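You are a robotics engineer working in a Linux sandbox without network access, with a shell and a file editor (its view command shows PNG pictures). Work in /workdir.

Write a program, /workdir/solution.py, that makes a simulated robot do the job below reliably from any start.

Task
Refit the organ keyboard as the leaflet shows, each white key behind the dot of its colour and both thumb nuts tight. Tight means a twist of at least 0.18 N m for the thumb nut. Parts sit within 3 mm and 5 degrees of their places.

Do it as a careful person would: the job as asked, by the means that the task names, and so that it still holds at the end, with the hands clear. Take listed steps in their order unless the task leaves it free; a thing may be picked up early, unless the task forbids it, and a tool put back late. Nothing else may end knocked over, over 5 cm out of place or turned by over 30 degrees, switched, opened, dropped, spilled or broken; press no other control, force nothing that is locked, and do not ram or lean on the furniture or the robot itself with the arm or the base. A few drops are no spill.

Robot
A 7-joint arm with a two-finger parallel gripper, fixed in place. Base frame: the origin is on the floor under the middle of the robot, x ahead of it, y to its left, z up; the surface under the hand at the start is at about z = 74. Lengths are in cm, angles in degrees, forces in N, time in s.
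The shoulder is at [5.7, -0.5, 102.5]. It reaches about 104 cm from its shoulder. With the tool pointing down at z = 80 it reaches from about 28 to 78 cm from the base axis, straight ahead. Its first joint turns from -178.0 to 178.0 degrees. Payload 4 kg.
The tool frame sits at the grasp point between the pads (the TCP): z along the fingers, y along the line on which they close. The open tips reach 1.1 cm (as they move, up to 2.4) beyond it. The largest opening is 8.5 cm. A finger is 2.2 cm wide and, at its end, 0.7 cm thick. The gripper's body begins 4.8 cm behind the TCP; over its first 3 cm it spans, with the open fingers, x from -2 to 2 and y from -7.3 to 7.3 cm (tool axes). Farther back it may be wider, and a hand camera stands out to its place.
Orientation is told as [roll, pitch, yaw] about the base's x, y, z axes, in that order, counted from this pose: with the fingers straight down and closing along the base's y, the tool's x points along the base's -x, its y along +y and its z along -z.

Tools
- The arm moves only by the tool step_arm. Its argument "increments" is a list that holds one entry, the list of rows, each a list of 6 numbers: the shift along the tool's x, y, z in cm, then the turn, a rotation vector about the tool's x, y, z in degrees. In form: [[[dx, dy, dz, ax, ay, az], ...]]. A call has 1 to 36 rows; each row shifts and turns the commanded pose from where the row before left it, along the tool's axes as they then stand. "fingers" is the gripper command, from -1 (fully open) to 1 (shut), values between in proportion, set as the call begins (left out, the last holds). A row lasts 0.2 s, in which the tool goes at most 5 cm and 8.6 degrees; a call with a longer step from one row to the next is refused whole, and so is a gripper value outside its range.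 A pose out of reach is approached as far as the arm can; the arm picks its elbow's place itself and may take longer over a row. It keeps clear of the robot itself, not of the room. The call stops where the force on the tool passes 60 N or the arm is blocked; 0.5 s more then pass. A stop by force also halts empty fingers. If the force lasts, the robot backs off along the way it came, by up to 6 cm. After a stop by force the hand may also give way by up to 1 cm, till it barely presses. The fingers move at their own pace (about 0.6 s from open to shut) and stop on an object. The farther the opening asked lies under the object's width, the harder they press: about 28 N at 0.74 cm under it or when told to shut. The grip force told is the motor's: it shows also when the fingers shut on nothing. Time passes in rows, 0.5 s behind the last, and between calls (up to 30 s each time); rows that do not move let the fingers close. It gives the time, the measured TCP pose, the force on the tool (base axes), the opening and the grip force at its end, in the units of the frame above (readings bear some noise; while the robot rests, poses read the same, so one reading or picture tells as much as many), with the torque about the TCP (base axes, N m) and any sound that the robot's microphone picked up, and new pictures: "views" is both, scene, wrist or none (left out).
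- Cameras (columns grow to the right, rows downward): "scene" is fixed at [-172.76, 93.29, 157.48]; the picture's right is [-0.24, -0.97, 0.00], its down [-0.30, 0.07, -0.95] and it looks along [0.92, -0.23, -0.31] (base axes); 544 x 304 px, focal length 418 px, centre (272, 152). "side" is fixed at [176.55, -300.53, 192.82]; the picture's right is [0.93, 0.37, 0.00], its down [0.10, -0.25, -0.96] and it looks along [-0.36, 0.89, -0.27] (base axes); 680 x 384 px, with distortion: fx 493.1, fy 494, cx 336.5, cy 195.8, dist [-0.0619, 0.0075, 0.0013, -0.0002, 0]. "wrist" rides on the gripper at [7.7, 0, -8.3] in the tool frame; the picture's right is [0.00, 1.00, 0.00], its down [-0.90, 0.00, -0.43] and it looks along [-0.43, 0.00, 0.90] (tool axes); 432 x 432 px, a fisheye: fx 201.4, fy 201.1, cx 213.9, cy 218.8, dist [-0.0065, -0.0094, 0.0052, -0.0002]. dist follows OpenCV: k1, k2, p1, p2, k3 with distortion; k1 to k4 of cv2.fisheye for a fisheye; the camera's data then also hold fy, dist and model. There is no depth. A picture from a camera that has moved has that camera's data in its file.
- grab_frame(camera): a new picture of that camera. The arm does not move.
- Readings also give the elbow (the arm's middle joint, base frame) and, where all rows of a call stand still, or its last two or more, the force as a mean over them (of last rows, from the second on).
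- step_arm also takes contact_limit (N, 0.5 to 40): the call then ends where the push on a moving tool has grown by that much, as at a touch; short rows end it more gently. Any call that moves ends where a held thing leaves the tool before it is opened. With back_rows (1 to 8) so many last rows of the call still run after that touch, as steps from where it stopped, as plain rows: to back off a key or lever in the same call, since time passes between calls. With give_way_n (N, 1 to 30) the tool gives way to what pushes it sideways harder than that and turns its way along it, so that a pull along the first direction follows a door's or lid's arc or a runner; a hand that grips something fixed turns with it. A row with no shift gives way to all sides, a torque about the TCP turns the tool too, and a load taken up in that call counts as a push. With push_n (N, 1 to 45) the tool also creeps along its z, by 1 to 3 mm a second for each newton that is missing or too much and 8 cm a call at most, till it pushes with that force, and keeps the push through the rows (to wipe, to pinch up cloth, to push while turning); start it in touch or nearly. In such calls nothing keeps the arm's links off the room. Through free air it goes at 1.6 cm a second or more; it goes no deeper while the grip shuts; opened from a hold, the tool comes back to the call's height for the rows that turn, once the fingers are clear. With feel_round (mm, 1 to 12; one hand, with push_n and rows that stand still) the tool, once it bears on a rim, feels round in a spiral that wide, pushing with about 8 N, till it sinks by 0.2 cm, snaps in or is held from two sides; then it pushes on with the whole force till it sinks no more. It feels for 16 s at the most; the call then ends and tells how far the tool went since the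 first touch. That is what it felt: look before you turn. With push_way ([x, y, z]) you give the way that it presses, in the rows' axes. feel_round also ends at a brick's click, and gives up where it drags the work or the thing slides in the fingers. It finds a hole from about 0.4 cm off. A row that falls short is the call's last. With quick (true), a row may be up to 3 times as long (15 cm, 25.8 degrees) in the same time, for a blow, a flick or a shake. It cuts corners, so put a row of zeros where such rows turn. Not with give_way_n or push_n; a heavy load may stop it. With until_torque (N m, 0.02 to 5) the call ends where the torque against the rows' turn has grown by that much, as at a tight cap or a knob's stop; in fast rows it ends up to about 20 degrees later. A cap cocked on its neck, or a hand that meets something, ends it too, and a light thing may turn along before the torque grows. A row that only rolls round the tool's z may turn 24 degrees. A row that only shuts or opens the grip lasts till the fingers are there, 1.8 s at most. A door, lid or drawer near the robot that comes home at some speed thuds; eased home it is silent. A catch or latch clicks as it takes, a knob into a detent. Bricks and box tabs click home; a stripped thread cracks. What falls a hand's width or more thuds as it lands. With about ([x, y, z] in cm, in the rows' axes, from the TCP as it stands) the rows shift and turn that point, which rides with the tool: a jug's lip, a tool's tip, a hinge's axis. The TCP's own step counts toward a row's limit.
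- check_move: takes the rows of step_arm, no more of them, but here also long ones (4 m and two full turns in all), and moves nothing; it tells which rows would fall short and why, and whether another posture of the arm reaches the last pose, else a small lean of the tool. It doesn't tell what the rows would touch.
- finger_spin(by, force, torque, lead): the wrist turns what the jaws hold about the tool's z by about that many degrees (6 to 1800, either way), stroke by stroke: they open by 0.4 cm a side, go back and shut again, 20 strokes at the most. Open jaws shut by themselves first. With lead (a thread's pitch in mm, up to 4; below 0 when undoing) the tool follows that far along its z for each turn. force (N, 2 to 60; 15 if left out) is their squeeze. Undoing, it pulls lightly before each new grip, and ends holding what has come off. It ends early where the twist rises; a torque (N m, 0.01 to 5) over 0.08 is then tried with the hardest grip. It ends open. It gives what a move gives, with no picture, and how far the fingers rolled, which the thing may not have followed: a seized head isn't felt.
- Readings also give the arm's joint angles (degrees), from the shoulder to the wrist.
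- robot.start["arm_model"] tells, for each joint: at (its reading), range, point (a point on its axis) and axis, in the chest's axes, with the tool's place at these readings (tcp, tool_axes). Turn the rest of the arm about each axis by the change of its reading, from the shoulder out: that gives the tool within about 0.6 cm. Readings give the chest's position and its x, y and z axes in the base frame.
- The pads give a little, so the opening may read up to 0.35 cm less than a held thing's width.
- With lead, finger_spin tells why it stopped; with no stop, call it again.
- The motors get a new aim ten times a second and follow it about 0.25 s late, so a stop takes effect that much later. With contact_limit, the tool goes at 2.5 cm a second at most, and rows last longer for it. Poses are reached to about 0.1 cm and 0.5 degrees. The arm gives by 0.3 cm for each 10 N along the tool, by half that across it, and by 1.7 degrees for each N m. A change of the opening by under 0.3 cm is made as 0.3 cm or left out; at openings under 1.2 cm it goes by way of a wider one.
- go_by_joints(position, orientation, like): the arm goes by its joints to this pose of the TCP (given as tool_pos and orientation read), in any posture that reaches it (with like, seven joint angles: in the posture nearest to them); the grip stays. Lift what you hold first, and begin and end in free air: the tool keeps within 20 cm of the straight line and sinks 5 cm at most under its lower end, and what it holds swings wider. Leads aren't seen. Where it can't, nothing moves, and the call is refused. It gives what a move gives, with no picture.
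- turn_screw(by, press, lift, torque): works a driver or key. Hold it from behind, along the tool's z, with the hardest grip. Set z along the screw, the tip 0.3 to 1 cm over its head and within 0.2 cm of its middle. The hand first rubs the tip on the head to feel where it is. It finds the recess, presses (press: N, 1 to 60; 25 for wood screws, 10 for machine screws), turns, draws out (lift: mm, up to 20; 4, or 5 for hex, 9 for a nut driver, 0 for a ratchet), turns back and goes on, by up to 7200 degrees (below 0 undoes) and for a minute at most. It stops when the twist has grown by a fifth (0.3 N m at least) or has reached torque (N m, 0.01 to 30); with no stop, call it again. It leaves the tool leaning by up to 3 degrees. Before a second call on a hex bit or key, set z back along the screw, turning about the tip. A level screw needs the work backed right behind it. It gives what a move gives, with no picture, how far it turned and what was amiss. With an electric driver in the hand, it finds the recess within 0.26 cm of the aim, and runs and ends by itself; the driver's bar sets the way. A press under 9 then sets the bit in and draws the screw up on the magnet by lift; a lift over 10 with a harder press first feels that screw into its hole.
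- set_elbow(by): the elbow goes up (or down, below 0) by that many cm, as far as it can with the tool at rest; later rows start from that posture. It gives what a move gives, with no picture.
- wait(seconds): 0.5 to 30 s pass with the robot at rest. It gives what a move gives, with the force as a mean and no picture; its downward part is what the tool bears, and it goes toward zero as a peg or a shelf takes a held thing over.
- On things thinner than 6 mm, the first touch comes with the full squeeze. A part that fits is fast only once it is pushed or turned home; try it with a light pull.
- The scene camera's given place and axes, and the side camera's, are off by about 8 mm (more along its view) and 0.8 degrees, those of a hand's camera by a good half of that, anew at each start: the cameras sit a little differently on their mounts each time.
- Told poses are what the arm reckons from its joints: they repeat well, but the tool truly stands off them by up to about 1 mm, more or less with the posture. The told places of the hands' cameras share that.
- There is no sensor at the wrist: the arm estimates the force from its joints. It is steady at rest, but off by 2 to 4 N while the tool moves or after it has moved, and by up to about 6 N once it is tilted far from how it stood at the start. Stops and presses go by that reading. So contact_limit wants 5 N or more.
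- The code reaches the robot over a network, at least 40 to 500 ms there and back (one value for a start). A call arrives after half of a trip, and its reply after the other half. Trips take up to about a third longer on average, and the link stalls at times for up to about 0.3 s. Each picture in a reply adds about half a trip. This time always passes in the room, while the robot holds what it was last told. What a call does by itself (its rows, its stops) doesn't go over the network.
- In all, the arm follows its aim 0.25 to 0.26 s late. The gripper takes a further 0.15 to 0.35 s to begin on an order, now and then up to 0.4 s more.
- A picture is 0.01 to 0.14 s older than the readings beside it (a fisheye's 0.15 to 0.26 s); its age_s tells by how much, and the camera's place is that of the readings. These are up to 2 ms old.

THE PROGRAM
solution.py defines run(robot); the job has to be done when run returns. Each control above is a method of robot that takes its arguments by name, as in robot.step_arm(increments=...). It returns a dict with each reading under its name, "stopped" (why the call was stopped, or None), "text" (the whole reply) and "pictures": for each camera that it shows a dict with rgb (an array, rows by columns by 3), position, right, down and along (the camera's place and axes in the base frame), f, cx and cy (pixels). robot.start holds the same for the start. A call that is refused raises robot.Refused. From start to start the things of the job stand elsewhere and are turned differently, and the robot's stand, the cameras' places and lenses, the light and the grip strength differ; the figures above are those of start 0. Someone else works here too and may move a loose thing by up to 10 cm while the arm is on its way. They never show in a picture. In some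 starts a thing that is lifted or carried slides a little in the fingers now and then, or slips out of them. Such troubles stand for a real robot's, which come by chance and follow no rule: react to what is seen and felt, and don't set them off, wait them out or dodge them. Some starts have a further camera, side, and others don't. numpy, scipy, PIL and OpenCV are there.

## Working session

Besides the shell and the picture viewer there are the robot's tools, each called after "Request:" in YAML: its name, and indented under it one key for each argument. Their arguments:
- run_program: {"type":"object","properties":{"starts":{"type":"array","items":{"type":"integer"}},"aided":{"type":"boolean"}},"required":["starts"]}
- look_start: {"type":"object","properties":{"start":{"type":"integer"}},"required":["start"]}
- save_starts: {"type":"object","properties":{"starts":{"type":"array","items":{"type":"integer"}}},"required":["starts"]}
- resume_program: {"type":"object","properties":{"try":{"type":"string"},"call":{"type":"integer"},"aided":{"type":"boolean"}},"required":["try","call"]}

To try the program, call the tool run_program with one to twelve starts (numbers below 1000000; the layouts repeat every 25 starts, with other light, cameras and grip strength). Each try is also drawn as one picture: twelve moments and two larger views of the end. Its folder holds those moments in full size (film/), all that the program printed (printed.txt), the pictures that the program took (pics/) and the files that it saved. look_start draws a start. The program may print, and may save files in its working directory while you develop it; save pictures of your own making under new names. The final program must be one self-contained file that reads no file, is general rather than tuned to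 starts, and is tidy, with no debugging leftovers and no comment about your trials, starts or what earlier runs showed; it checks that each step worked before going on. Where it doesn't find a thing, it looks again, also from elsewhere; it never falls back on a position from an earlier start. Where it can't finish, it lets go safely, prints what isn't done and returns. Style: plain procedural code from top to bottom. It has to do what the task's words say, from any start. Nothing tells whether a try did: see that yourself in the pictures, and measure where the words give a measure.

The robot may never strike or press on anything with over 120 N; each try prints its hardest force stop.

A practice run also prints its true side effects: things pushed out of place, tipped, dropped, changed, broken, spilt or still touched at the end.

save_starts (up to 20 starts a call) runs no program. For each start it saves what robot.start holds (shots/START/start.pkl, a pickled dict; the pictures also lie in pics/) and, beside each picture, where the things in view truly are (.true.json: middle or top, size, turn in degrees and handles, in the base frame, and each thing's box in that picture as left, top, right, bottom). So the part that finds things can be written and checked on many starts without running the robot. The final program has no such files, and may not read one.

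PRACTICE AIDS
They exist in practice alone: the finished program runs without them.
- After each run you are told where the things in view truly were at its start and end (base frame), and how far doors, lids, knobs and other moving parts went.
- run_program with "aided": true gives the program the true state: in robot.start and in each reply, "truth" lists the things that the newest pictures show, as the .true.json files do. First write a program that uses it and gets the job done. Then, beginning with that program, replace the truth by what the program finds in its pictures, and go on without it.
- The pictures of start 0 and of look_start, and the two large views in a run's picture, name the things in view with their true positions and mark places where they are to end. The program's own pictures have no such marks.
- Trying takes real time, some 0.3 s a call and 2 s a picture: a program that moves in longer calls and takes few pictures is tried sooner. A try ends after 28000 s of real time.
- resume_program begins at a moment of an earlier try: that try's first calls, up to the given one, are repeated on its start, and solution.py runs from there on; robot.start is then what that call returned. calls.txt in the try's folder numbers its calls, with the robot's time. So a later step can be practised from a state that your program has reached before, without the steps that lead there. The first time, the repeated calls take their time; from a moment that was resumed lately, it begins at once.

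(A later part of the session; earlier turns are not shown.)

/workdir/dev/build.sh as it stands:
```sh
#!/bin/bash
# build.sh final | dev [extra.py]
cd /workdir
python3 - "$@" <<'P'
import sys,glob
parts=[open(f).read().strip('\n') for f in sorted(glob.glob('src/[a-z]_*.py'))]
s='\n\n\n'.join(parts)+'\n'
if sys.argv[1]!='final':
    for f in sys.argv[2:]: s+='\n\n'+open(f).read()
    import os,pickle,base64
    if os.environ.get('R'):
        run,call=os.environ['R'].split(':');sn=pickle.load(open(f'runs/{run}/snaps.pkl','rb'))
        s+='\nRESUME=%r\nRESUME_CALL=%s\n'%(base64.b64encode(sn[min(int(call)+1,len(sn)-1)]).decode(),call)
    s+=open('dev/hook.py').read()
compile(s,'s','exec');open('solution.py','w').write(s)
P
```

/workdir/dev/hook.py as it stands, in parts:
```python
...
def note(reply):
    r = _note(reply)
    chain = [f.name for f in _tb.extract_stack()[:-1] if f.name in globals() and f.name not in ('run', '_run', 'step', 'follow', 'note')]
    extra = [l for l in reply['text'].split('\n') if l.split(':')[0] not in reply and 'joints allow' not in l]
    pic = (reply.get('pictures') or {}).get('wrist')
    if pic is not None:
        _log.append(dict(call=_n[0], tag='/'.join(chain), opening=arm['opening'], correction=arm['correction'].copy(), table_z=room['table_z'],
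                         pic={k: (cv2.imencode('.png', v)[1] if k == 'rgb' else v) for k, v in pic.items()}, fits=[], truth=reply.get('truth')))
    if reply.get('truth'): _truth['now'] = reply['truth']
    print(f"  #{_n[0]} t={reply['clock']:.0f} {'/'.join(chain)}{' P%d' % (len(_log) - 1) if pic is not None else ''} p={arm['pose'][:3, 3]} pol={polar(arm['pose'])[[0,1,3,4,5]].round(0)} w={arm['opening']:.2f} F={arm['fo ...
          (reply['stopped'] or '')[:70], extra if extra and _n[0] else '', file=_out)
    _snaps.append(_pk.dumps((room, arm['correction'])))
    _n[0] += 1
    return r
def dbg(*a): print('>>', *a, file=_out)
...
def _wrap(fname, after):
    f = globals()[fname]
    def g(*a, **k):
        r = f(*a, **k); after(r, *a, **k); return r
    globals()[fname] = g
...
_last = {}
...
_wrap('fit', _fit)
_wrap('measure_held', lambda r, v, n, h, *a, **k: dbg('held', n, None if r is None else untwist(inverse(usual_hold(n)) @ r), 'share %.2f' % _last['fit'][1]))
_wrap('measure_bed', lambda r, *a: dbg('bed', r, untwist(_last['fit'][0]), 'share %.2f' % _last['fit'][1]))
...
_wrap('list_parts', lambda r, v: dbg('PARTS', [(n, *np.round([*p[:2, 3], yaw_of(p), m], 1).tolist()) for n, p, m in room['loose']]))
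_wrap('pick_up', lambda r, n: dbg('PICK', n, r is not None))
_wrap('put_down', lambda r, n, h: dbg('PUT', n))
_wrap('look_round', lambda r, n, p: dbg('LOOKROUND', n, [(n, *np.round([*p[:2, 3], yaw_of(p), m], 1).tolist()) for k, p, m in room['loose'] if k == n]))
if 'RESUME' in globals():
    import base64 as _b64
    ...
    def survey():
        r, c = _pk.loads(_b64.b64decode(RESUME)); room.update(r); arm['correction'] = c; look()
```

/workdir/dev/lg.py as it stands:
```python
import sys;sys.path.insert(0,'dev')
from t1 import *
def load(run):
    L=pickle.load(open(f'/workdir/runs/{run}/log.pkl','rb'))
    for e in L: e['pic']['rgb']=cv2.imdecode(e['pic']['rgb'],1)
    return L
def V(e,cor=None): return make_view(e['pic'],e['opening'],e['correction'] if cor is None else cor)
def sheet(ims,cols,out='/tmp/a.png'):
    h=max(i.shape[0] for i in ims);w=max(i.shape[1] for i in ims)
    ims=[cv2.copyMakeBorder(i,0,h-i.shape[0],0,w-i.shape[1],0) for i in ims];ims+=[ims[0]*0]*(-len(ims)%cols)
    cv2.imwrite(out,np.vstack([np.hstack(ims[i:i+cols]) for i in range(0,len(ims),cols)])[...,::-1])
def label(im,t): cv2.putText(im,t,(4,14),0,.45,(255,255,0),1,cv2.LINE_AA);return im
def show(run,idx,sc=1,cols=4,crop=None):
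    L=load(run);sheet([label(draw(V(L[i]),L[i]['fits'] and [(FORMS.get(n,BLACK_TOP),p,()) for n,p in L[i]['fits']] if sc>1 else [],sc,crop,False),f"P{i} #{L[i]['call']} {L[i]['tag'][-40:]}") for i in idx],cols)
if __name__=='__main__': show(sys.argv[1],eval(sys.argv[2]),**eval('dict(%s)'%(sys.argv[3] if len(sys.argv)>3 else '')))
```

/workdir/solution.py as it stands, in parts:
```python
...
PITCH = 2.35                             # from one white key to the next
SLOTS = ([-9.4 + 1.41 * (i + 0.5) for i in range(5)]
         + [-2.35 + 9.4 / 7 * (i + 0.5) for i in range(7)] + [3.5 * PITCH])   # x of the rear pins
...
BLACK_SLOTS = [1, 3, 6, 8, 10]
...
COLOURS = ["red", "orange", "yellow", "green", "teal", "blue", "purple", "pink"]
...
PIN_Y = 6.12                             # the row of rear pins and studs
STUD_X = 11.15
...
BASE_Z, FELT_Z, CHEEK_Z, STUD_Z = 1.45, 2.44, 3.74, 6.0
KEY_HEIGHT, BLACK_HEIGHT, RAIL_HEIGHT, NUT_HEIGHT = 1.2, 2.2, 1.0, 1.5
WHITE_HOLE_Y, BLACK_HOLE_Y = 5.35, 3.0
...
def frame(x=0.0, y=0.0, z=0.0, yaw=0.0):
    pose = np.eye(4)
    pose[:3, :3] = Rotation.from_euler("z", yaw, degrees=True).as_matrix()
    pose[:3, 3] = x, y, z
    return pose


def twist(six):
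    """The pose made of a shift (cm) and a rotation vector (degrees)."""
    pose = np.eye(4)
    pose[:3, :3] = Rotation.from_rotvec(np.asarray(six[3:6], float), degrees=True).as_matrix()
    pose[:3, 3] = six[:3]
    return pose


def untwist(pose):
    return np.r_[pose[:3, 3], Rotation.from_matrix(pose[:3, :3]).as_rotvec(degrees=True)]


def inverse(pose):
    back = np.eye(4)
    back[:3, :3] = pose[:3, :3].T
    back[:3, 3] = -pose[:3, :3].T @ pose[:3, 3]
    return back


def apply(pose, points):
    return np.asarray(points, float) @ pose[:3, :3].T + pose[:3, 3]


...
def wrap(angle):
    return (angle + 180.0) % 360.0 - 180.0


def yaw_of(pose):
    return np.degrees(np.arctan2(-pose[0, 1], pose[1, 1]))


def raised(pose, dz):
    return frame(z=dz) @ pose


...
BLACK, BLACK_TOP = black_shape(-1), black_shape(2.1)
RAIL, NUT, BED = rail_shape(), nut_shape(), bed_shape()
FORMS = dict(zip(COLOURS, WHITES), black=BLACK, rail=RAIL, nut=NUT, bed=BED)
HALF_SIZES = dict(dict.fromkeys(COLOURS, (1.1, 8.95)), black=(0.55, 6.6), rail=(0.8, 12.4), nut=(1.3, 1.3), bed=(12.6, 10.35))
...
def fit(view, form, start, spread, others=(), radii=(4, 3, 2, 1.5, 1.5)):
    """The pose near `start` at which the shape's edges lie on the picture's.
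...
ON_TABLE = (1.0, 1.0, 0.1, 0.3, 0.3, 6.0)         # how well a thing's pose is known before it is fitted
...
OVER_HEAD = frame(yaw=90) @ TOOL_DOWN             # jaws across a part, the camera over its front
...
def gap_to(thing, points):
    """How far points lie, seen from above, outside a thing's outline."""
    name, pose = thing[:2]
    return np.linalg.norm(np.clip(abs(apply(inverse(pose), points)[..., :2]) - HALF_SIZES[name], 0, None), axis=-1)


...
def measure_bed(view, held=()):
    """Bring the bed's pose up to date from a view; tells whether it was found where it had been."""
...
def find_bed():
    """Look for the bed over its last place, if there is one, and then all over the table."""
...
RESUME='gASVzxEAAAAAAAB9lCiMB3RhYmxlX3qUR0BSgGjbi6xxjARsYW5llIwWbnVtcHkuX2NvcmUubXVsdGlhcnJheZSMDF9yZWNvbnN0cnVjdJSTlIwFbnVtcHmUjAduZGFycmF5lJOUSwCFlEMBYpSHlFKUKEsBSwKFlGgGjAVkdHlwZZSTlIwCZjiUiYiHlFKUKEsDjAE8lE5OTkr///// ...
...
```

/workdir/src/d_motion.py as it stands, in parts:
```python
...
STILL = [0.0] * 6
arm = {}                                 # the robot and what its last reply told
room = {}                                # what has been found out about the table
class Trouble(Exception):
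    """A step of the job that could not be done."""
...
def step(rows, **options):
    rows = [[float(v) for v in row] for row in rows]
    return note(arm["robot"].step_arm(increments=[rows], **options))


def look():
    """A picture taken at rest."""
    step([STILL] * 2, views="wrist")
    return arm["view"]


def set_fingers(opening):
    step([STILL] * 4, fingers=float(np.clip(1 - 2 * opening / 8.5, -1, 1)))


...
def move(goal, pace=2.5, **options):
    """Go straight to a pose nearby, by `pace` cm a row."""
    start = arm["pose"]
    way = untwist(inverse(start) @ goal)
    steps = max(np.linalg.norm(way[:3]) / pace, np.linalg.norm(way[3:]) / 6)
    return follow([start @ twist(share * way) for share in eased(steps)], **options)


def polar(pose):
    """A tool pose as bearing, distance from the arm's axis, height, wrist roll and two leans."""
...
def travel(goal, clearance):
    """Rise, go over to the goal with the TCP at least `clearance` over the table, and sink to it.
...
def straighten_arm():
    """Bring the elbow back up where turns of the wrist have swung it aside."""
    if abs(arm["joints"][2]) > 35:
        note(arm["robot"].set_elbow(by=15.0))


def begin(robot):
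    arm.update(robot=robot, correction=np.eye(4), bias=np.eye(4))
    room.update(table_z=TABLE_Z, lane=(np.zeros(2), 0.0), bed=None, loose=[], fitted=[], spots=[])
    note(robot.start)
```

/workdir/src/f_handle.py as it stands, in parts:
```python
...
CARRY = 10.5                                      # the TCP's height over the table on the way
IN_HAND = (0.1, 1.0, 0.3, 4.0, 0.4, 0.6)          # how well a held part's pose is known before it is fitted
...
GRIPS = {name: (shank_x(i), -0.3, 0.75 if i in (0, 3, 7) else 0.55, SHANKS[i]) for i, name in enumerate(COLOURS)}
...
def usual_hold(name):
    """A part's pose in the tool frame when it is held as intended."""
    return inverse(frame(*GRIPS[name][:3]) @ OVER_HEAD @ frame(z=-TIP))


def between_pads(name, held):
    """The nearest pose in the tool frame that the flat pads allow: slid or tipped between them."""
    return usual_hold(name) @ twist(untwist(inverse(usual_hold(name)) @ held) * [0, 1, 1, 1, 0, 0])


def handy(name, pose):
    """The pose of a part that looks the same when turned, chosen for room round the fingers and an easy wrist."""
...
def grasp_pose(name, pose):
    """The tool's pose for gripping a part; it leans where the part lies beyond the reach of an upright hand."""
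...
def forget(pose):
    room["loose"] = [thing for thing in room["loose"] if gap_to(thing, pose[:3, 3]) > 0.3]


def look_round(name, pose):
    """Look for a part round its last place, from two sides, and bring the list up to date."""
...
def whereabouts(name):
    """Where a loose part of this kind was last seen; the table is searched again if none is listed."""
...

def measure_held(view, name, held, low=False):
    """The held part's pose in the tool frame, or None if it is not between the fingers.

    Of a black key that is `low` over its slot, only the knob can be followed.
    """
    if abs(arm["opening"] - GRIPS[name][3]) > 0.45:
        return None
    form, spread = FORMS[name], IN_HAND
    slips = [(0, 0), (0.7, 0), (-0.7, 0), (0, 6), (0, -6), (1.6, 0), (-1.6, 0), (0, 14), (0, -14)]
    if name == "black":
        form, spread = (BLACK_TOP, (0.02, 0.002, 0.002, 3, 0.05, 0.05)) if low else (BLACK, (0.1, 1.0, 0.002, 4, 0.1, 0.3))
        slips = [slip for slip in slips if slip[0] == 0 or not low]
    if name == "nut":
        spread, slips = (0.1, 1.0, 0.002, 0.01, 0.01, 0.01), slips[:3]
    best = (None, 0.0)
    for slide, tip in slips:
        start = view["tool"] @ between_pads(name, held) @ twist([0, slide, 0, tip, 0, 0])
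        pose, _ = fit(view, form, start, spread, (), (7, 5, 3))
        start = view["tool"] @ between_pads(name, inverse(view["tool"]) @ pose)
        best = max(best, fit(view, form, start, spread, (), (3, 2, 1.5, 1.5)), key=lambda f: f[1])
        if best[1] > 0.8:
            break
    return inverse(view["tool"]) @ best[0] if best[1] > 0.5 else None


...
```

Request:
resume_program:
  try: "017_start2"
  call: 519

```text
start 2: the program ran to its end; ended at 1218 s after 43 calls; force stops 0; side effects: pw key nut is still touched; picture: runs/018_start2/film.png
truly, at the start (base frame, cm): key bed middle [53.7, 10.7, 77.0], turned -99.0 degrees; red dot key middle [44.4, -19.2, 75.2], turned -95.0 degrees; orange dot key middle [45.1, 27.7, 75.2], turned -90.0 degrees; yellow dot key middle [45.4, -6.7, 75.2], turned -87.0 degrees; green dot key middle [47.3, 43.4, 75.2], turned -91.0 degrees; teal dot key middle [45.2, 33.0, 75.2], turned -84.0 degrees; blue dot key middle [59.8, -25.0, 75.2], turned -98.0 degrees; purple dot key middle [42.0, 39.4, 75.2], turned -90.0 degrees; pink dot key middle [46.6, -12.6, 75.2], turned -83.0 degrees; black key middle [59.0, 35.8, 75.2], turned 4.0 degrees; black key middle [65.2, 35.1, 75.2], turned -14.0 degrees; black key middle [40.4, -30.0, 75.2], turned -75.0 degrees; black key middle [40.1, 50.0, 75.2], turned -117.0 degrees; black key middle [59.2, -13.8, 75.2], turned -171.0 degrees; key rail middle [36.5, 10.4, 74.5], turned -92.0 degrees; thumb nut middle [66.9, -10.3, 74.7], turned -14.0 degrees
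truly, at the end (base frame, cm): key bed middle [53.7, 10.7, 77.0], turned -99.0 degrees; red dot key middle [55.8, 18.8, 77.7], turned -99.0 degrees; orange dot key middle [55.5, 16.4, 77.7], turned -99.0 degrees; yellow dot key middle [55.1, 14.1, 77.7], turned -99.0 degrees; green dot key middle [54.7, 11.8, 77.7], turned -99.0 degrees; teal dot key middle [54.3, 9.5, 77.7], turned -99.0 degrees; blue dot key middle [54.0, 7.1, 77.7], turned -99.0 degrees; purple dot key middle [53.5, 4.8, 77.7], turned -99.0 degrees; pink dot key middle [53.2, 2.4, 77.7], turned -99.0 degrees; black key middle [56.8, 10.5, 77.7], turned -99.0 degrees; black key middle [56.5, 7.9, 77.7], turned -99.0 degrees; black key middle [56.0, 5.3, 77.7], turned -99.0 degrees; black key middle [57.5, 14.6, 77.7], turned -99.0 degrees; black key middle [58.0, 17.4, 77.7], turned -99.0 degrees; key rail middle [59.8, 9.6, 78.3], turned -99.0 degrees; thumb nut middle [61.5, 20.7, 79.5], turned 4.0 degrees
cpu 0.283635101
```

```bash
cd /workdir; grep ">>" runs/018_start2/trace.txt | tr '\n' ' '
```

```text
>> [0.13, -0.17, -0.02] 31.8 >> 0.5 0.4 -0.03 None [] >> 1.0 0.7 0.13 None [] >> 1.5 1.1 -0.02 None [] >> 2.0 1.5 0.06 None [] >> 2.5 2.3 0.07 None [] >> 3.0 2.6 0.14 None [] >> 3.5 3.3 0.07 None [] >> 4.0 3.5 0.02 None [] >> 4.5 4.2 0.14 None [] >> 5.0 4.8 0.11 None [] >> 5.5 4.9 0.1 None [] >> 6.0 5.5 0.06 None [] >> 6.5 6.1 0.14 None [] >> 7.0 6.7 0.32 None [] >> 7.5 6.8 0.09 None [] >> 8.0 7.4 0.17 None [] >> 8.5 8.0 0.16 None [] >> 9.0 8.5 0.32 None [] >> 9.5 9.0 0.15 None [] >> 10.0 9.6 0.16 None [] >> 10.5 10.1 0.23 None [] >> 11.0 10.7 0.31 None [] >> 11.5 10.8 0.25 None [] >> 12.0 11.3 0.2 None [] >> 0 11.1 0.15 None [] >> -1 10.3 0.05 None [] >> -2 9.9 0.11 None [] >> -3 9.3 -0.08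 None [] >> -4 8.6 -0.11 None [] >> -5 8.0 -0.05 None [] >> -6 7.5 -0.12 None [] >> -7 6.6 -0.02 None [] >> -8 5.9 -0.2 None [] >> -9 5.5 -0.19 None [] >> -10 4.7 -0.23 None [] >> -11 4.1 -0.37 None [] >> -12 3.4 -0.25 None [] >> -13 2.7 -0.17 None [] >> -14 2.0 -0.18 None [] >> -15 1.4 -0.4 None [] 
```

```bash
cd /workdir && cat > dev/x11.py <<'E'
def run(robot):
    begin(robot)
    survey()
    r = step([STILL] * 8, fingers=1.0); r0 = polar(arm["pose"])[3]
    def nut(r): return [{k: v for k, v in t.items() if k not in ('name', 'size', 'box', 'foot_top_z', 'tilt')} for t in r["truth"] if 'nut' in t["name"]]
    for i in range(26):
        r = step([[0, 0, 0, 0, 0, 2]] * 2 + [STILL] * 3, views="wrist"); dbg('%.1f' % (r0 - polar(arm["pose"])[3]), r["wrist_torque"][2], r["grip_width"], r["stopped"], [l for l in r["text"].split("\n") if "sound" in l], nut(r))
        if abs(r["wrist_torque"][2]) > 1.5: break
    for i in range(6):
        r = step([[0, 0, 0, 0, 0, -2]] * 2 + [STILL] * 3, views="wrist"); dbg('%.1f' % (r0 - polar(arm["pose"])[3]), r["wrist_torque"][2], r["grip_width"], r["stopped"], [l for l in r["text"].split("\n") if "sound" in l], nut(r))
E
R=017_start2:519 dev/build.sh dev dev/x11.py
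```

```text
(no output)
```

Request:
resume_program:
  try: "017_start2"
  call: 519
  aided: true

```text
start 2: the program ran to its end; ended at 1214 s after 34 calls; force stops 0; side effects: pw key nut is still touched; picture: runs/019_start2/film.png
truly, at the start (base frame, cm): key bed middle [53.7, 10.7, 77.0], turned -99.0 degrees; red dot key middle [44.4, -19.2, 75.2], turned -95.0 degrees; orange dot key middle [45.1, 27.7, 75.2], turned -90.0 degrees; yellow dot key middle [45.4, -6.7, 75.2], turned -87.0 degrees; green dot key middle [47.3, 43.4, 75.2], turned -91.0 degrees; teal dot key middle [45.2, 33.0, 75.2], turned -84.0 degrees; blue dot key middle [59.8, -25.0, 75.2], turned -98.0 degrees; purple dot key middle [42.0, 39.4, 75.2], turned -90.0 degrees; pink dot key middle [46.6, -12.6, 75.2], turned -83.0 degrees; black key middle [59.0, 35.8, 75.2], turned 4.0 degrees; black key middle [65.2, 35.1, 75.2], turned -14.0 degrees; black key middle [40.4, -30.0, 75.2], turned -75.0 degrees; black key middle [40.1, 50.0, 75.2], turned -117.0 degrees; black key middle [59.2, -13.8, 75.2], turned -171.0 degrees; key rail middle [36.5, 10.4, 74.5], turned -92.0 degrees; thumb nut middle [66.9, -10.3, 74.7], turned -14.0 degrees
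truly, at the end (base frame, cm): key bed middle [53.7, 10.7, 77.0], turned -99.0 degrees; red dot key middle [55.8, 18.8, 77.7], turned -99.0 degrees; orange dot key middle [55.5, 16.4, 77.7], turned -99.0 degrees; yellow dot key middle [55.1, 14.1, 77.7], turned -99.0 degrees; green dot key middle [54.7, 11.8, 77.7], turned -99.0 degrees; teal dot key middle [54.3, 9.5, 77.7], turned -99.0 degrees; blue dot key middle [54.0, 7.1, 77.7], turned -99.0 degrees; purple dot key middle [53.5, 4.8, 77.7], turned -99.0 degrees; pink dot key middle [53.2, 2.4, 77.7], turned -99.0 degrees; black key middle [56.8, 10.5, 77.7], turned -99.0 degrees; black key middle [56.5, 7.9, 77.7], turned -99.0 degrees; black key middle [56.0, 5.3, 77.7], turned -99.0 degrees; black key middle [57.5, 14.6, 77.7], turned -99.0 degrees; black key middle [58.0, 17.4, 77.7], turned -99.0 degrees; key rail middle [59.8, 9.6, 78.3], turned -99.0 degrees; thumb nut middle [61.5, 20.7, 79.5], turned 15.0 degrees
cpu 0.796740142
```

```bash
cd /workdir; grep ">>" runs/019_start2/trace.txt
```

```text
>> 3.4 0.32 2.44 None [] [{'centre': [61.5, 20.7, 79.5], 'yaw': 6.0}]
>> 7.4 0.26 2.44 None [] [{'centre': [61.5, 20.7, 79.5], 'yaw': 3.0}]
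>> 11.3 0.22 2.49 None [] [{'centre': [61.5, 20.7, 79.5], 'yaw': 1.0}]
>> 15.5 0.18 2.52 None [] [{'centre': [61.5, 20.7, 79.5], 'yaw': 0.0}]
>> 19.6 0.28 2.55 None [] [{'centre': [61.5, 20.7, 79.5], 'yaw': 0.0}]
>> 23.8 0.2 2.55 None [] [{'centre': [61.5, 20.7, 79.5], 'yaw': 0.0}]
>> 27.8 0.1 2.61 None [] [{'centre': [61.5, 20.7, 79.5], 'yaw': 0.0}]
>> 31.6 0.03 2.61 None [] [{'centre': [61.5, 20.7, 79.5], 'yaw': 0.0}]
>> 35.8 -0.01 2.55 None [] [{'centre': [61.5, 20.7, 79.5], 'yaw': -1.0}]
>> 40.1 -0.09 2.55 None [] [{'centre': [61.5, 20.7, 79.5], 'yaw': -1.0}]
>> 43.9 -0.21 2.52 None [] [{'centre': [61.5, 20.7, 79.5], 'yaw': 0.0}]
>> 48.4 -0.23 2.44 None [] [{'centre': [61.5, 20.7, 79.5], 'yaw': 0.0}]
>> 51.8 0.04 2.41 None [] [{'centre': [61.5, 20.7, 79.5], 'yaw': 0.0}]
>> 55.4 0.28 2.44 None [] [{'centre': [61.5, 20.7, 79.5], 'yaw': -1.0}]
>> 59.5 0.26 2.49 None [] [{'centre': [61.5, 20.7, 79.5], 'yaw': -1.0}]
>> 63.7 0.21 2.52 None [] [{'centre': [61.5, 20.7, 79.5], 'yaw': -2.0}]
>> 67.6 0.11 2.55 None [] [{'centre': [61.5, 20.7, 79.5], 'yaw': -2.0}]
>> 71.6 0.2 2.61 None [] [{'centre': [61.5, 20.7, 79.5], 'yaw': -2.0}]
>> 75.7 0.09 2.61 None [] [{'centre': [61.5, 20.7, 79.5], 'yaw': -2.0}]
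>> 79.9 0.04 2.61 None [] [{'centre': [61.5, 20.7, 79.5], 'yaw': -2.0}]
>> 83.8 -0.05 2.55 None [] [{'centre': [61.5, 20.7, 79.5], 'yaw': -2.0}]
>> 87.9 -0.19 2.55 None [] [{'centre': [61.5, 20.7, 79.5], 'yaw': -2.0}]
>> 92.2 -0.21 2.49 None [] [{'centre': [61.5, 20.7, 79.5], 'yaw': -2.0}]
>> 96.3 -0.23 2.44 None [] [{'centre': [61.5, 20.7, 79.5], 'yaw': -2.0}]
>> 99.6 0.1 2.41 None [] [{'centre': [61.5, 20.7, 79.5], 'yaw': -2.0}]
>> 103.6 0.41 2.44 None [] [{'centre': [61.5, 20.7, 79.5], 'yaw': -2.0}]
>> 100.3 -0.05 2.41 None [] [{'centre': [61.5, 20.7, 79.5], 'yaw': -2.0}]
>> 96.5 -0.41 2.44 None [] [{'centre': [61.5, 20.7, 79.5], 'yaw': -2.0}]
>> 92.3 -0.24 2.44 None [] [{'centre': [61.5, 20.7, 79.5], 'yaw': 2.0}]
>> 88.3 -0.27 2.44 None [] [{'centre': [61.5, 20.7, 79.5], 'yaw': 6.0}]
>> 84.5 -0.3 2.44 None [] [{'centre': [61.5, 20.7, 79.5], 'yaw': 10.0}]
>> 80.3 -0.14 2.44 None [] [{'centre': [61.5, 20.7, 79.5], 'yaw': 15.0}]
```

```bash
cd /workdir; cat > dev/x11.py <<'E'
def run(robot):
    begin(robot)
    survey()
    def nut(r): return [{k: v for k, v in t.items() if k not in ('name', 'size', 'box', 'foot_top_z', 'tilt')} for t in r["truth"] if 'nut' in t["name"]]
    def spin(**k):
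        r = note(robot.finger_spin(**k)); q = step([STILL], views="wrist"); dbg(k, r["clock"], r["fingers rolled"], r["strokes"], r["stopped"], r["grip_width"], nut(q), [l for l in r["text"].split("\n") if "sound" in l])
    r = step([STILL] * 8, fingers=1.0)
    for i in range(5):
        r = step([[0, 0, 0, 0, 0, -4]] * 4 + [STILL] * 2, views="wrist"); dbg(r["wrist_torque"][2], nut(r))
    for t in (0.12, 0.18, 0.25, 0.32, 0.4, 0.6):
        spin(by=360, lead=1.0, torque=t)
E
R=017_start2:519 dev/build.sh dev dev/x11.py
```

```text
(no output)
```

Request:
resume_program:
  try: "017_start2"
  call: 519
  aided: true

```text
start 2: the program ran to its end; ended at 1304 s after 19 calls; force stops 0; side effects: none; picture: runs/020_start2/film.png
truly, at the start (base frame, cm): key bed middle [53.7, 10.7, 77.0], turned -99.0 degrees; red dot key middle [44.4, -19.2, 75.2], turned -95.0 degrees; orange dot key middle [45.1, 27.7, 75.2], turned -90.0 degrees; yellow dot key middle [45.4, -6.7, 75.2], turned -87.0 degrees; green dot key middle [47.3, 43.4, 75.2], turned -91.0 degrees; teal dot key middle [45.2, 33.0, 75.2], turned -84.0 degrees; blue dot key middle [59.8, -25.0, 75.2], turned -98.0 degrees; purple dot key middle [42.0, 39.4, 75.2], turned -90.0 degrees; pink dot key middle [46.6, -12.6, 75.2], turned -83.0 degrees; black key middle [59.0, 35.8, 75.2], turned 4.0 degrees; black key middle [65.2, 35.1, 75.2], turned -14.0 degrees; black key middle [40.4, -30.0, 75.2], turned -75.0 degrees; black key middle [40.1, 50.0, 75.2], turned -117.0 degrees; black key middle [59.2, -13.8, 75.2], turned -171.0 degrees; key rail middle [36.5, 10.4, 74.5], turned -92.0 degrees; thumb nut middle [66.9, -10.3, 74.7], turned -14.0 degrees
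truly, at the end (base frame, cm): key bed middle [53.7, 10.7, 77.0], turned -99.0 degrees; red dot key middle [55.8, 18.8, 77.7], turned -99.0 degrees; orange dot key middle [55.4, 16.4, 77.7], turned -99.0 degrees; yellow dot key middle [55.1, 14.1, 77.7], turned -99.0 degrees; green dot key middle [54.7, 11.8, 77.7], turned -99.0 degrees; teal dot key middle [54.3, 9.5, 77.7], turned -99.0 degrees; blue dot key middle [54.0, 7.1, 77.7], turned -99.0 degrees; purple dot key middle [53.5, 4.8, 77.7], turned -99.0 degrees; pink dot key middle [53.2, 2.5, 77.7], turned -99.0 degrees; black key middle [56.8, 10.6, 77.7], turned -99.0 degrees; black key middle [56.5, 7.9, 77.7], turned -99.0 degrees; black key middle [56.0, 5.3, 77.7], turned -99.0 degrees; black key middle [57.5, 14.6, 77.7], turned -99.0 degrees; black key middle [58.0, 17.4, 77.7], turned -99.0 degrees; key rail middle [59.8, 9.7, 78.3], turned -99.0 degrees; thumb nut middle [61.5, 20.7, 79.5], turned -3.0 degrees
cpu 0.4814461150000001
```

```bash
cd /workdir; grep ">>" runs/020_start2/trace.txt
```

```text
>> 0.12 [{'centre': [61.5, 20.7, 79.5], 'yaw': 23.0}]
>> -0.03 [{'centre': [61.5, 20.7, 79.5], 'yaw': 38.0}]
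>> -0.03 [{'centre': [61.5, 20.7, 79.5], 'yaw': 54.0}]
>> -0.11 [{'centre': [61.5, 20.7, 79.5], 'yaw': 71.0}, {'centre': [75.0, -15.0, 74.7], 'yaw': -68.0}]
>> -0.03 [{'centre': [61.5, 20.7, 79.5], 'yaw': 87.0}]
>> {'by': 360, 'lead': 1.0, 'torque': 0.12} 1184.0 61.0 3 the twist at the wrist rose to the torque asked for 3.71 [{'centre': [61.5, 20.7, 79.5], 'yaw': 15.0}] []
>> {'by': 360, 'lead': 1.0, 'torque': 0.18} 1196.2 2.0 2 the twist at the wrist rose to the torque asked for 3.65 [{'centre': [61.5, 20.7, 79.5], 'yaw': 13.0}] []
>> {'by': 360, 'lead': 1.0, 'torque': 0.25} 1208.7 2.0 2 the twist at the wrist rose to the torque asked for 3.65 [{'centre': [61.5, 20.7, 79.5], 'yaw': 6.0}] []
>> {'by': 360, 'lead': 1.0, 'torque': 0.32} 1221.2 2.0 2 the twist at the wrist rose to the torque asked for 3.65 [{'centre': [61.5, 20.7, 79.5], 'yaw': 1.0}] []
>> {'by': 360, 'lead': 1.0, 'torque': 0.4} 1257.1 360.0 4 None 3.65 [{'centre': [61.5, 20.7, 79.5], 'yaw': -1.0}] []
>> {'by': 360, 'lead': 1.0, 'torque': 0.6} 1303.2 360.0 5 None 3.68 [{'centre': [61.5, 20.7, 79.5], 'yaw': -3.0}] []
```

```bash
cd /workdir; python3 - <<'E'
import sys;sys.path.insert(0,'dev')
from lg import *
import glob
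for r in sorted(glob.glob('runs/*/log.pkl')):
    L=pickle.load(open(r,'rb'));seen=None;bed=None
    for e in L:
        for t in e['truth'] or []:
            if t['name']=='leaflet': seen=t
            if t['name']=='key bed': bed=t
    if seen: print(r,seen,bed['centre'],bed['yaw'])
E
```

```text
runs/008_start18/log.pkl {'name': 'leaflet', 'centre': [62.7, 68.8, 87.3], 'size': [42.0, 19.3, 26.5], 'yaw': -51.0, 'tilt': 0, 'foot_top_z': [74.0, 100.5]} [47.5, 38.8, 77.0] -43.0
runs/008_start19/log.pkl {'name': 'leaflet', 'centre': [67.6, 63.6, 87.3], 'size': [42.0, 19.3, 26.5], 'yaw': -44.0, 'tilt': 0, 'foot_top_z': [74.0, 100.5]} [43.7, 46.7, 77.0] 52.0
runs/008_start2/log.pkl {'name': 'leaflet', 'centre': [85.3, 13.0, 87.3], 'size': [42.0, 19.3, 26.5], 'yaw': -77.0, 'tilt': 0, 'foot_top_z': [74.0, 100.5]} [53.7, 10.7, 77.0] -99.0
runs/020_start2/log.pkl {'name': 'leaflet', 'centre': [85.3, 13.0, 87.3], 'size': [42.0, 19.3, 26.5], 'yaw': -77.0, 'tilt': 0, 'foot_top_z': [74.0, 100.5]} [53.7, 10.7, 77.0] -99.0
```

```bash
cd /workdir
python3 - <<'E'
p='src/f_handle.py';s=open(p).read()
a=s.index("def measure_held")
s=s[:a]+'''def measure_held(view, name, low=False):
    """Bring the held part's pose in the tool frame up to date; tells whether it is still between the fingers.

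    A black key or a nut shows too little of its height, which is taken from the grasp instead.
    Of a black key that is `low` over its slot, only the knob can be followed.
    """
    if abs(arm["opening"] - GRIPS[name][3]) > 0.45:
        arm["held"] = None
        return False
    form, spread = FORMS[name], IN_HAND
    slips = [(0, 0), (0.7, 0), (-0.7, 0), (0, 6), (0, -6), (1.6, 0), (-1.6, 0), (0, 14), (0, -14)]
    if name == "black":
        form, spread = (BLACK_TOP, (0.02, 0.002, 0.002, 3, 0.05, 0.05)) if low else (BLACK, (0.1, 1.0, 0.002, 4, 0.1, 0.3))
        slips = [slip for slip in slips if slip[0] == 0 or not low]
    if name == "nut":
        spread, slips = (0.1, 1.0, 0.002, 0.01, 0.01, 0.01), slips[:3]
    best = (None, -1.0)
    for slide, tip in slips:
        start = view["tool"] @ between_pads(name, arm["held"]) @ twist([0, slide, 0, tip, 0, 0])
        pose, _ = fit(view, form, start, spread, (), (7, 5, 3))
        start = view["tool"] @ between_pads(name, inverse(view["tool"]) @ pose)
        best = max(best, fit(view, form, start, spread, (), (3, 2, 1.5, 1.5)), key=lambda f: f[1])
        if best[1] > 0.75:
            break
    if best[1] > 0.5:
        arm["held"] = inverse(view["tool"]) @ best[0]
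    arm["held_seen"] = best[1] > 0.5
    return True


def well_held(name):
    """Whether a part sits in the fingers closely enough to what was intended to be fitted."""
    if arm["held"] is None or not arm["held_seen"]:
        return False
    off = abs(untwist(inverse(usual_hold(name)) @ arm["held"]))
    return off[1] < (0.2 if name == "nut" else 1.2) and off[2] < 0.25 and off[3] < 5


def holding(pose):
    """The tool's pose that brings the held part to this pose."""
    return pose @ inverse(arm["held"])


def pick_up(name):
    """Grip a loose part and lift it; tells whether it came."""
    pose = handy(name, whereabouts(name))
    set_fingers(GRIPS[name][3] + 1.5)
    travel(raised(grasp_pose(name, pose), 7), CARRY)
    straighten_arm()
    for _ in range(3):
        move(raised(grasp_pose(name, pose), 2.8), contact_limit=8.0)
        spread = np.array(ON_TABLE) * [1, 1, 0.2, 0.2, 0.2, 0.01 if name == "nut" else 1]
        seen, share = fit(look(), FORMS[name], pose, spread, (), (6, 4, 3, 2, 1.5))
        if share < 0.6:
            look_round(name, pose)
            return False
        shift, pose = np.linalg.norm(seen[:2, 3] - pose[:2, 3]), frame(*seen[:2, 3], room["table_z"], yaw_of(seen))
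        if shift < 0.4:
            break
    move(raised(grasp_pose(name, pose), 2.0))
    move(grasp_pose(name, pose), pace=0.4, contact_limit=8.0)
    if arm["pose"][2, 3] > grasp_pose(name, pose)[2, 3] + 0.25:
        move(raised(arm["pose"], 4))
        return False
    set_fingers(0)
    arm["held"] = inverse(arm["pose"]) @ pose
    move(raised(arm["pose"], 3.0), pace=1.0)
    if not measure_held(look(), name):
        return False
    forget(pose)
    if name not in ("black", "nut"):
        room["spots"].append((name, pose))
    return True


def put_down(name):
    """Lay the held part on a free spot near the arm, to take it anew."""
    def merit(spot):
        rim = apply(spot, [[0, y, 0] for y in np.linspace(-1, 1, 9) * HALF_SIZES[name][1]])
        gap = min(gap_to(thing, rim).min() for thing in room["loose"] + [("bed", room["bed"])])
        tool = polar(holding(spot))
        return (min(gap, 4) - np.linalg.norm(spot[:2, 3] - arm["pose"][:2, 3]) / 40 - max(tool[1] - 58, 0) / 3
                - abs(wrap(tool[3] - polar(arm["pose"])[3])) / 200)

    spots = [spot @ frame(0, y, 0, turn) for other, spot in room["spots"] for turn in (0, 180)
             for y in (-2, 0, 2) if HALF_SIZES[name][1] + abs(y) <= HALF_SIZES[other][1]]
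    spot = max(spots, key=merit)
    travel(holding(raised(spot, 3.5)), CARRY)
    if measure_held(look(), name):
        move(holding(raised(spot, 1.0)), contact_limit=8.0)
        move(holding(raised(spot, -0.3)), pace=0.2, contact_limit=6.0)
        set_fingers(GRIPS[name][3] + 1.2)
        room["loose"].append((name, spot, 1.0))
    arm["held"] = None
    move(raised(arm["pose"], 4))
'''
open(p,'w').write(s)
p='src/d_motion.py';s=open(p).read()
s=s.replace("bias=np.eye(4))","bias=np.eye(4), held=None)")
open(p,'w').write(s)
E
cat > src/g_fit.py <<'E'
# ---------------------------------------------------------------- fitting the parts

WHITE_SEATS = [frame((i - 3.5) * PITCH, PIN_Y - WHITE_HOLE_Y, FELT_Z) for i in range(8)]
BLACK_SEATS = [frame(SLOTS[slot], PIN_Y - BLACK_HOLE_Y, FELT_Z) for slot in BLACK_SLOTS]
RAIL_SEAT = frame(0, PIN_Y, CHEEK_Z, 90)
NUT_SEATS = [frame(side * STUD_X, PIN_Y, CHEEK_Z + RAIL_HEIGHT) for side in (-1, 1)]
ALL_WHITE = frame(-PITCH, 0.6, FELT_Z + 3.4)      # a black key held here has only white keys behind it

# Heights over the seat: where a part is lined up, down to where it is then lowered,
# and under which both its ends must be to show that it has caught its pins or studs.
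HEIGHTS = dict(dict.fromkeys(COLOURS, (1.5, -0.15, 0.8)), black=(1.5, -0.15, 0.55), rail=(2.7, 1.7, 2.0), nut=(1.7, 0.3, 0.9))
NUDGES = [(0, 0), (0, 0), (0, 0.12), (0, -0.12), (0.1, 0), (-0.1, 0)]
THREAD = 1.0                                      # pitch in mm
TIGHT, LEAST_TIGHT = 0.26, 0.2                    # N m


def end_misses(name, pose, seat):
    """How far the two ends of a part lie from where a seat in the bed wants them, in the seat's axes."""
    ends = [[0, side * 0.9 * HALF_SIZES[name][1], 0] for side in (-1, 1)]
    return apply(inverse(room["bed"] @ seat) @ pose, ends) - ends


def easy_seat(name, seat):
    """The same seat, turned as the part allows, to keep the wrist off its limit."""
    def roll(turned):
        return polar(room["bed"] @ turned @ OVER_HEAD)[3]

    if name == "rail":
        return min((seat, seat @ frame(yaw=180)), key=lambda turned: abs(abs(roll(turned)) - 95))
    if name == "nut":
        return seat @ frame(yaw=np.clip(roll(seat), -150, 150) - roll(seat))
    return seat


def line_up(name, place, tolerance, low=False):
    """Steer the held part by sight to a place over the bed; tells whether it is still well held."""
    for _ in range(4):
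        move(holding(room["bed"] @ place), pace=0.8, contact_limit=10.0)
        view = look()
        if not measure_held(view, name, low) or not well_held(name):
            return False
        if not measure_bed(view, [(FORMS[name], view["tool"] @ arm["held"])]):
            find_bed()
            travel(holding(room["bed"] @ raised(place, 3)), CARRY)
        elif abs(end_misses(name, view["tool"] @ arm["held"], place)[:, :2]).max() < tolerance:
            break
    return True


def lower_in(name, seat):
    """Carry the held part to its seat and lower it; tells whether it has caught its pins or studs."""
    hover, lowest, caught = HEIGHTS[name]
    viewing = ALL_WHITE if name == "black" else raised(seat, hover + 1.5)
    travel(holding(room["bed"] @ raised(viewing, 1.0)), CARRY)
    if abs(arm["opening"] - GRIPS[name][3]) > 0.45:
        arm["held"] = None
        return False
    for attempt, nudge in enumerate(NUDGES):
        if attempt % 2 == 0:
            if not line_up(name, viewing, 0.3):
                return False
            if name == "black":
                move(holding(room["bed"] @ raised(seat, 3.4)))
        aim = seat @ frame(*nudge)
        if not line_up(name, raised(aim, hover), 0.08, low=True):
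            return False
        move(holding(room["bed"] @ raised(aim, lowest)), pace=0.12, contact_limit=8.0)
        view = look()
        if not measure_held(view, name, low=True):
            return False
        if arm["held_seen"] and end_misses(name, view["tool"] @ arm["held"], seat)[:, 2].max() < caught:
            return True
        move(raised(arm["pose"], 1.2 if attempt % 2 == 0 else 2.6), pace=0.6)
    return False


def seated(view, name, seat):
    """Whether a view shows a part lying in its seat."""
    others = [(FORMS[other], room["bed"] @ place) for other, place in room["fitted"] if place is not seat]
    form, spread = FORMS[name], (0.2, 0.3, 0.5, 3, 0.5, 1)
    if name == "black":
        form, spread = BLACK_TOP, (0.02, 0.02, 0.5, 3, 0.1, 0.1)
    if name == "nut":
        spread = (0.02, 0.02, 0.5, 0.01, 0.01, 0.01)
    pose, share = fit(view, form, room["bed"] @ seat, spread, others, (6, 4, 3, 2, 1.5))
    return share > 0.5 and abs(end_misses(name, pose, seat)).max() < 0.25


def let_go(name, seat):
    """Open the fingers no more than there is room for, rise and look; tells whether the part lies in its seat."""
    if name == "rail":
        move(holding(room["bed"] @ raised(seat, -0.1)), pace=0.15, contact_limit=10.0)
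    set_fingers(GRIPS[name][3] + 0.4)
    arm["held"] = None
    move(raised(arm["pose"], 2.0), pace=0.6)
    set_fingers(8.5)
    if name == "black":
        move(raised(arm["pose"], 2.0) @ frame(0, 6 * np.sign(seat[0, 3])))
    view = look()
    measure_bed(view, [(FORMS[name], room["bed"] @ seat)])
    return seated(view, name, seat)


def tighten(seat):
    """Spin a nut that stands on its stud down to the rail; tells whether it is down and tight."""
    arm["held"], top, tight = None, arm["pose"][2, 3], False
    for turn, torque in [(1080, TIGHT)] * 4 + [(180, (TIGHT + LEAST_TIGHT) / 2), (180, LEAST_TIGHT)]:
        stop = note(arm["robot"].finger_spin(by=turn, lead=THREAD, torque=torque))["stopped"] or ""
        tight = "torque asked" in stop and top - arm["pose"][2, 3] > 0.35
        if tight or "nothing" in stop:
            break
    set_fingers(5)
    move(raised(arm["pose"], 2.5), pace=0.8)
    view = look()
    measure_bed(view, [(NUT, room["bed"] @ seat)])
    return tight and seated(view, "nut", seat)


def install(name, seat):
    """Fetch a part and fit it, again if it did not go in."""
    for _ in range(8):
        if not pick_up(name):
            continue
        turned = easy_seat(name, seat)
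        if well_held(name) and lower_in(name, turned):
            if tighten(turned) if name == "nut" else let_go(name, turned):
                room["fitted"].append((name, seat))
                return
            raise Trouble(f"the {name} part did not stay in its seat")
        if arm["held"] is not None:
            put_down(name)
    raise Trouble(f"the {name} part could not be fitted")
E
cat > src/h_run.py <<'E'
# ---------------------------------------------------------------- the job

STEPS = (list(zip(COLOURS, WHITE_SEATS)) + [("black", seat) for seat in BLACK_SEATS]
         + [("rail", RAIL_SEAT)] + [("nut", seat) for seat in NUT_SEATS])


def inspect():
    """Look the keyboard over from above; returns the fitted parts that do not lie in their seats."""
    set_fingers(8.5)
    doubtful = list(room["fitted"])
    for x in (-4, 4):
        travel(room["bed"] @ frame(x, 3, 11) @ OVER_HEAD, 11)
        view = look()
        measure_bed(view)
        doubtful = [(name, seat) for name, seat in doubtful if not seated(view, name, seat)]
    return doubtful


def run(robot):
    begin(robot)
    survey()
    for name, seat in STEPS[len(room["fitted"]):]:
        if name == "rail":
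            print([n for n, _ in inspect()])
        install(name, seat)
    print([n for n, _ in inspect()])
    travel(raised(arm["pose"], 10), 20)
E
python3 - <<'E'
p='dev/hook.py';s=open(p).read()
s=s.replace("lambda r, v, n, h, *a, **k: dbg('held', n, None if r is None else untwist(inverse(usual_hold(n)) @ r), 'share %.2f' % _last['fit'][1]))","lambda r, v, n, *a, **k: dbg('held', n, 'LOST' if not r else untwist(inverse(usual_hold(n)) @ arm['held']), arm.get('held_seen'), 'share %.2f' % _last['fit'][1]))")
s=s.replace("dbg('PICK', n, r is not None)","dbg('PICK', n, r)").replace("lambda r, n, h: dbg('PUT', n)","lambda r, n: dbg('PUT', n)")
s=s.replace("(room, arm['correction'])","(room, arm['correction'], arm.get('held'))").replace("r, c = _pk.loads(_b64.b64decode(RESUME));","r, c, *h = _pk.loads(_b64.b64decode(RESUME)); arm['held'] = h[0] if h else None;")
s=s.replace("if 'RESUME' in","_wrap('lower_in', lambda r, n, s: dbg('LOWER', n, r))\nif 'RESUME' in")
open(p,'w').write(s)
E
dev/build.sh dev; python3 -m pyflakes solution.py 2>&1 | head
```

```text
python3.13: No module named pyflakes
```

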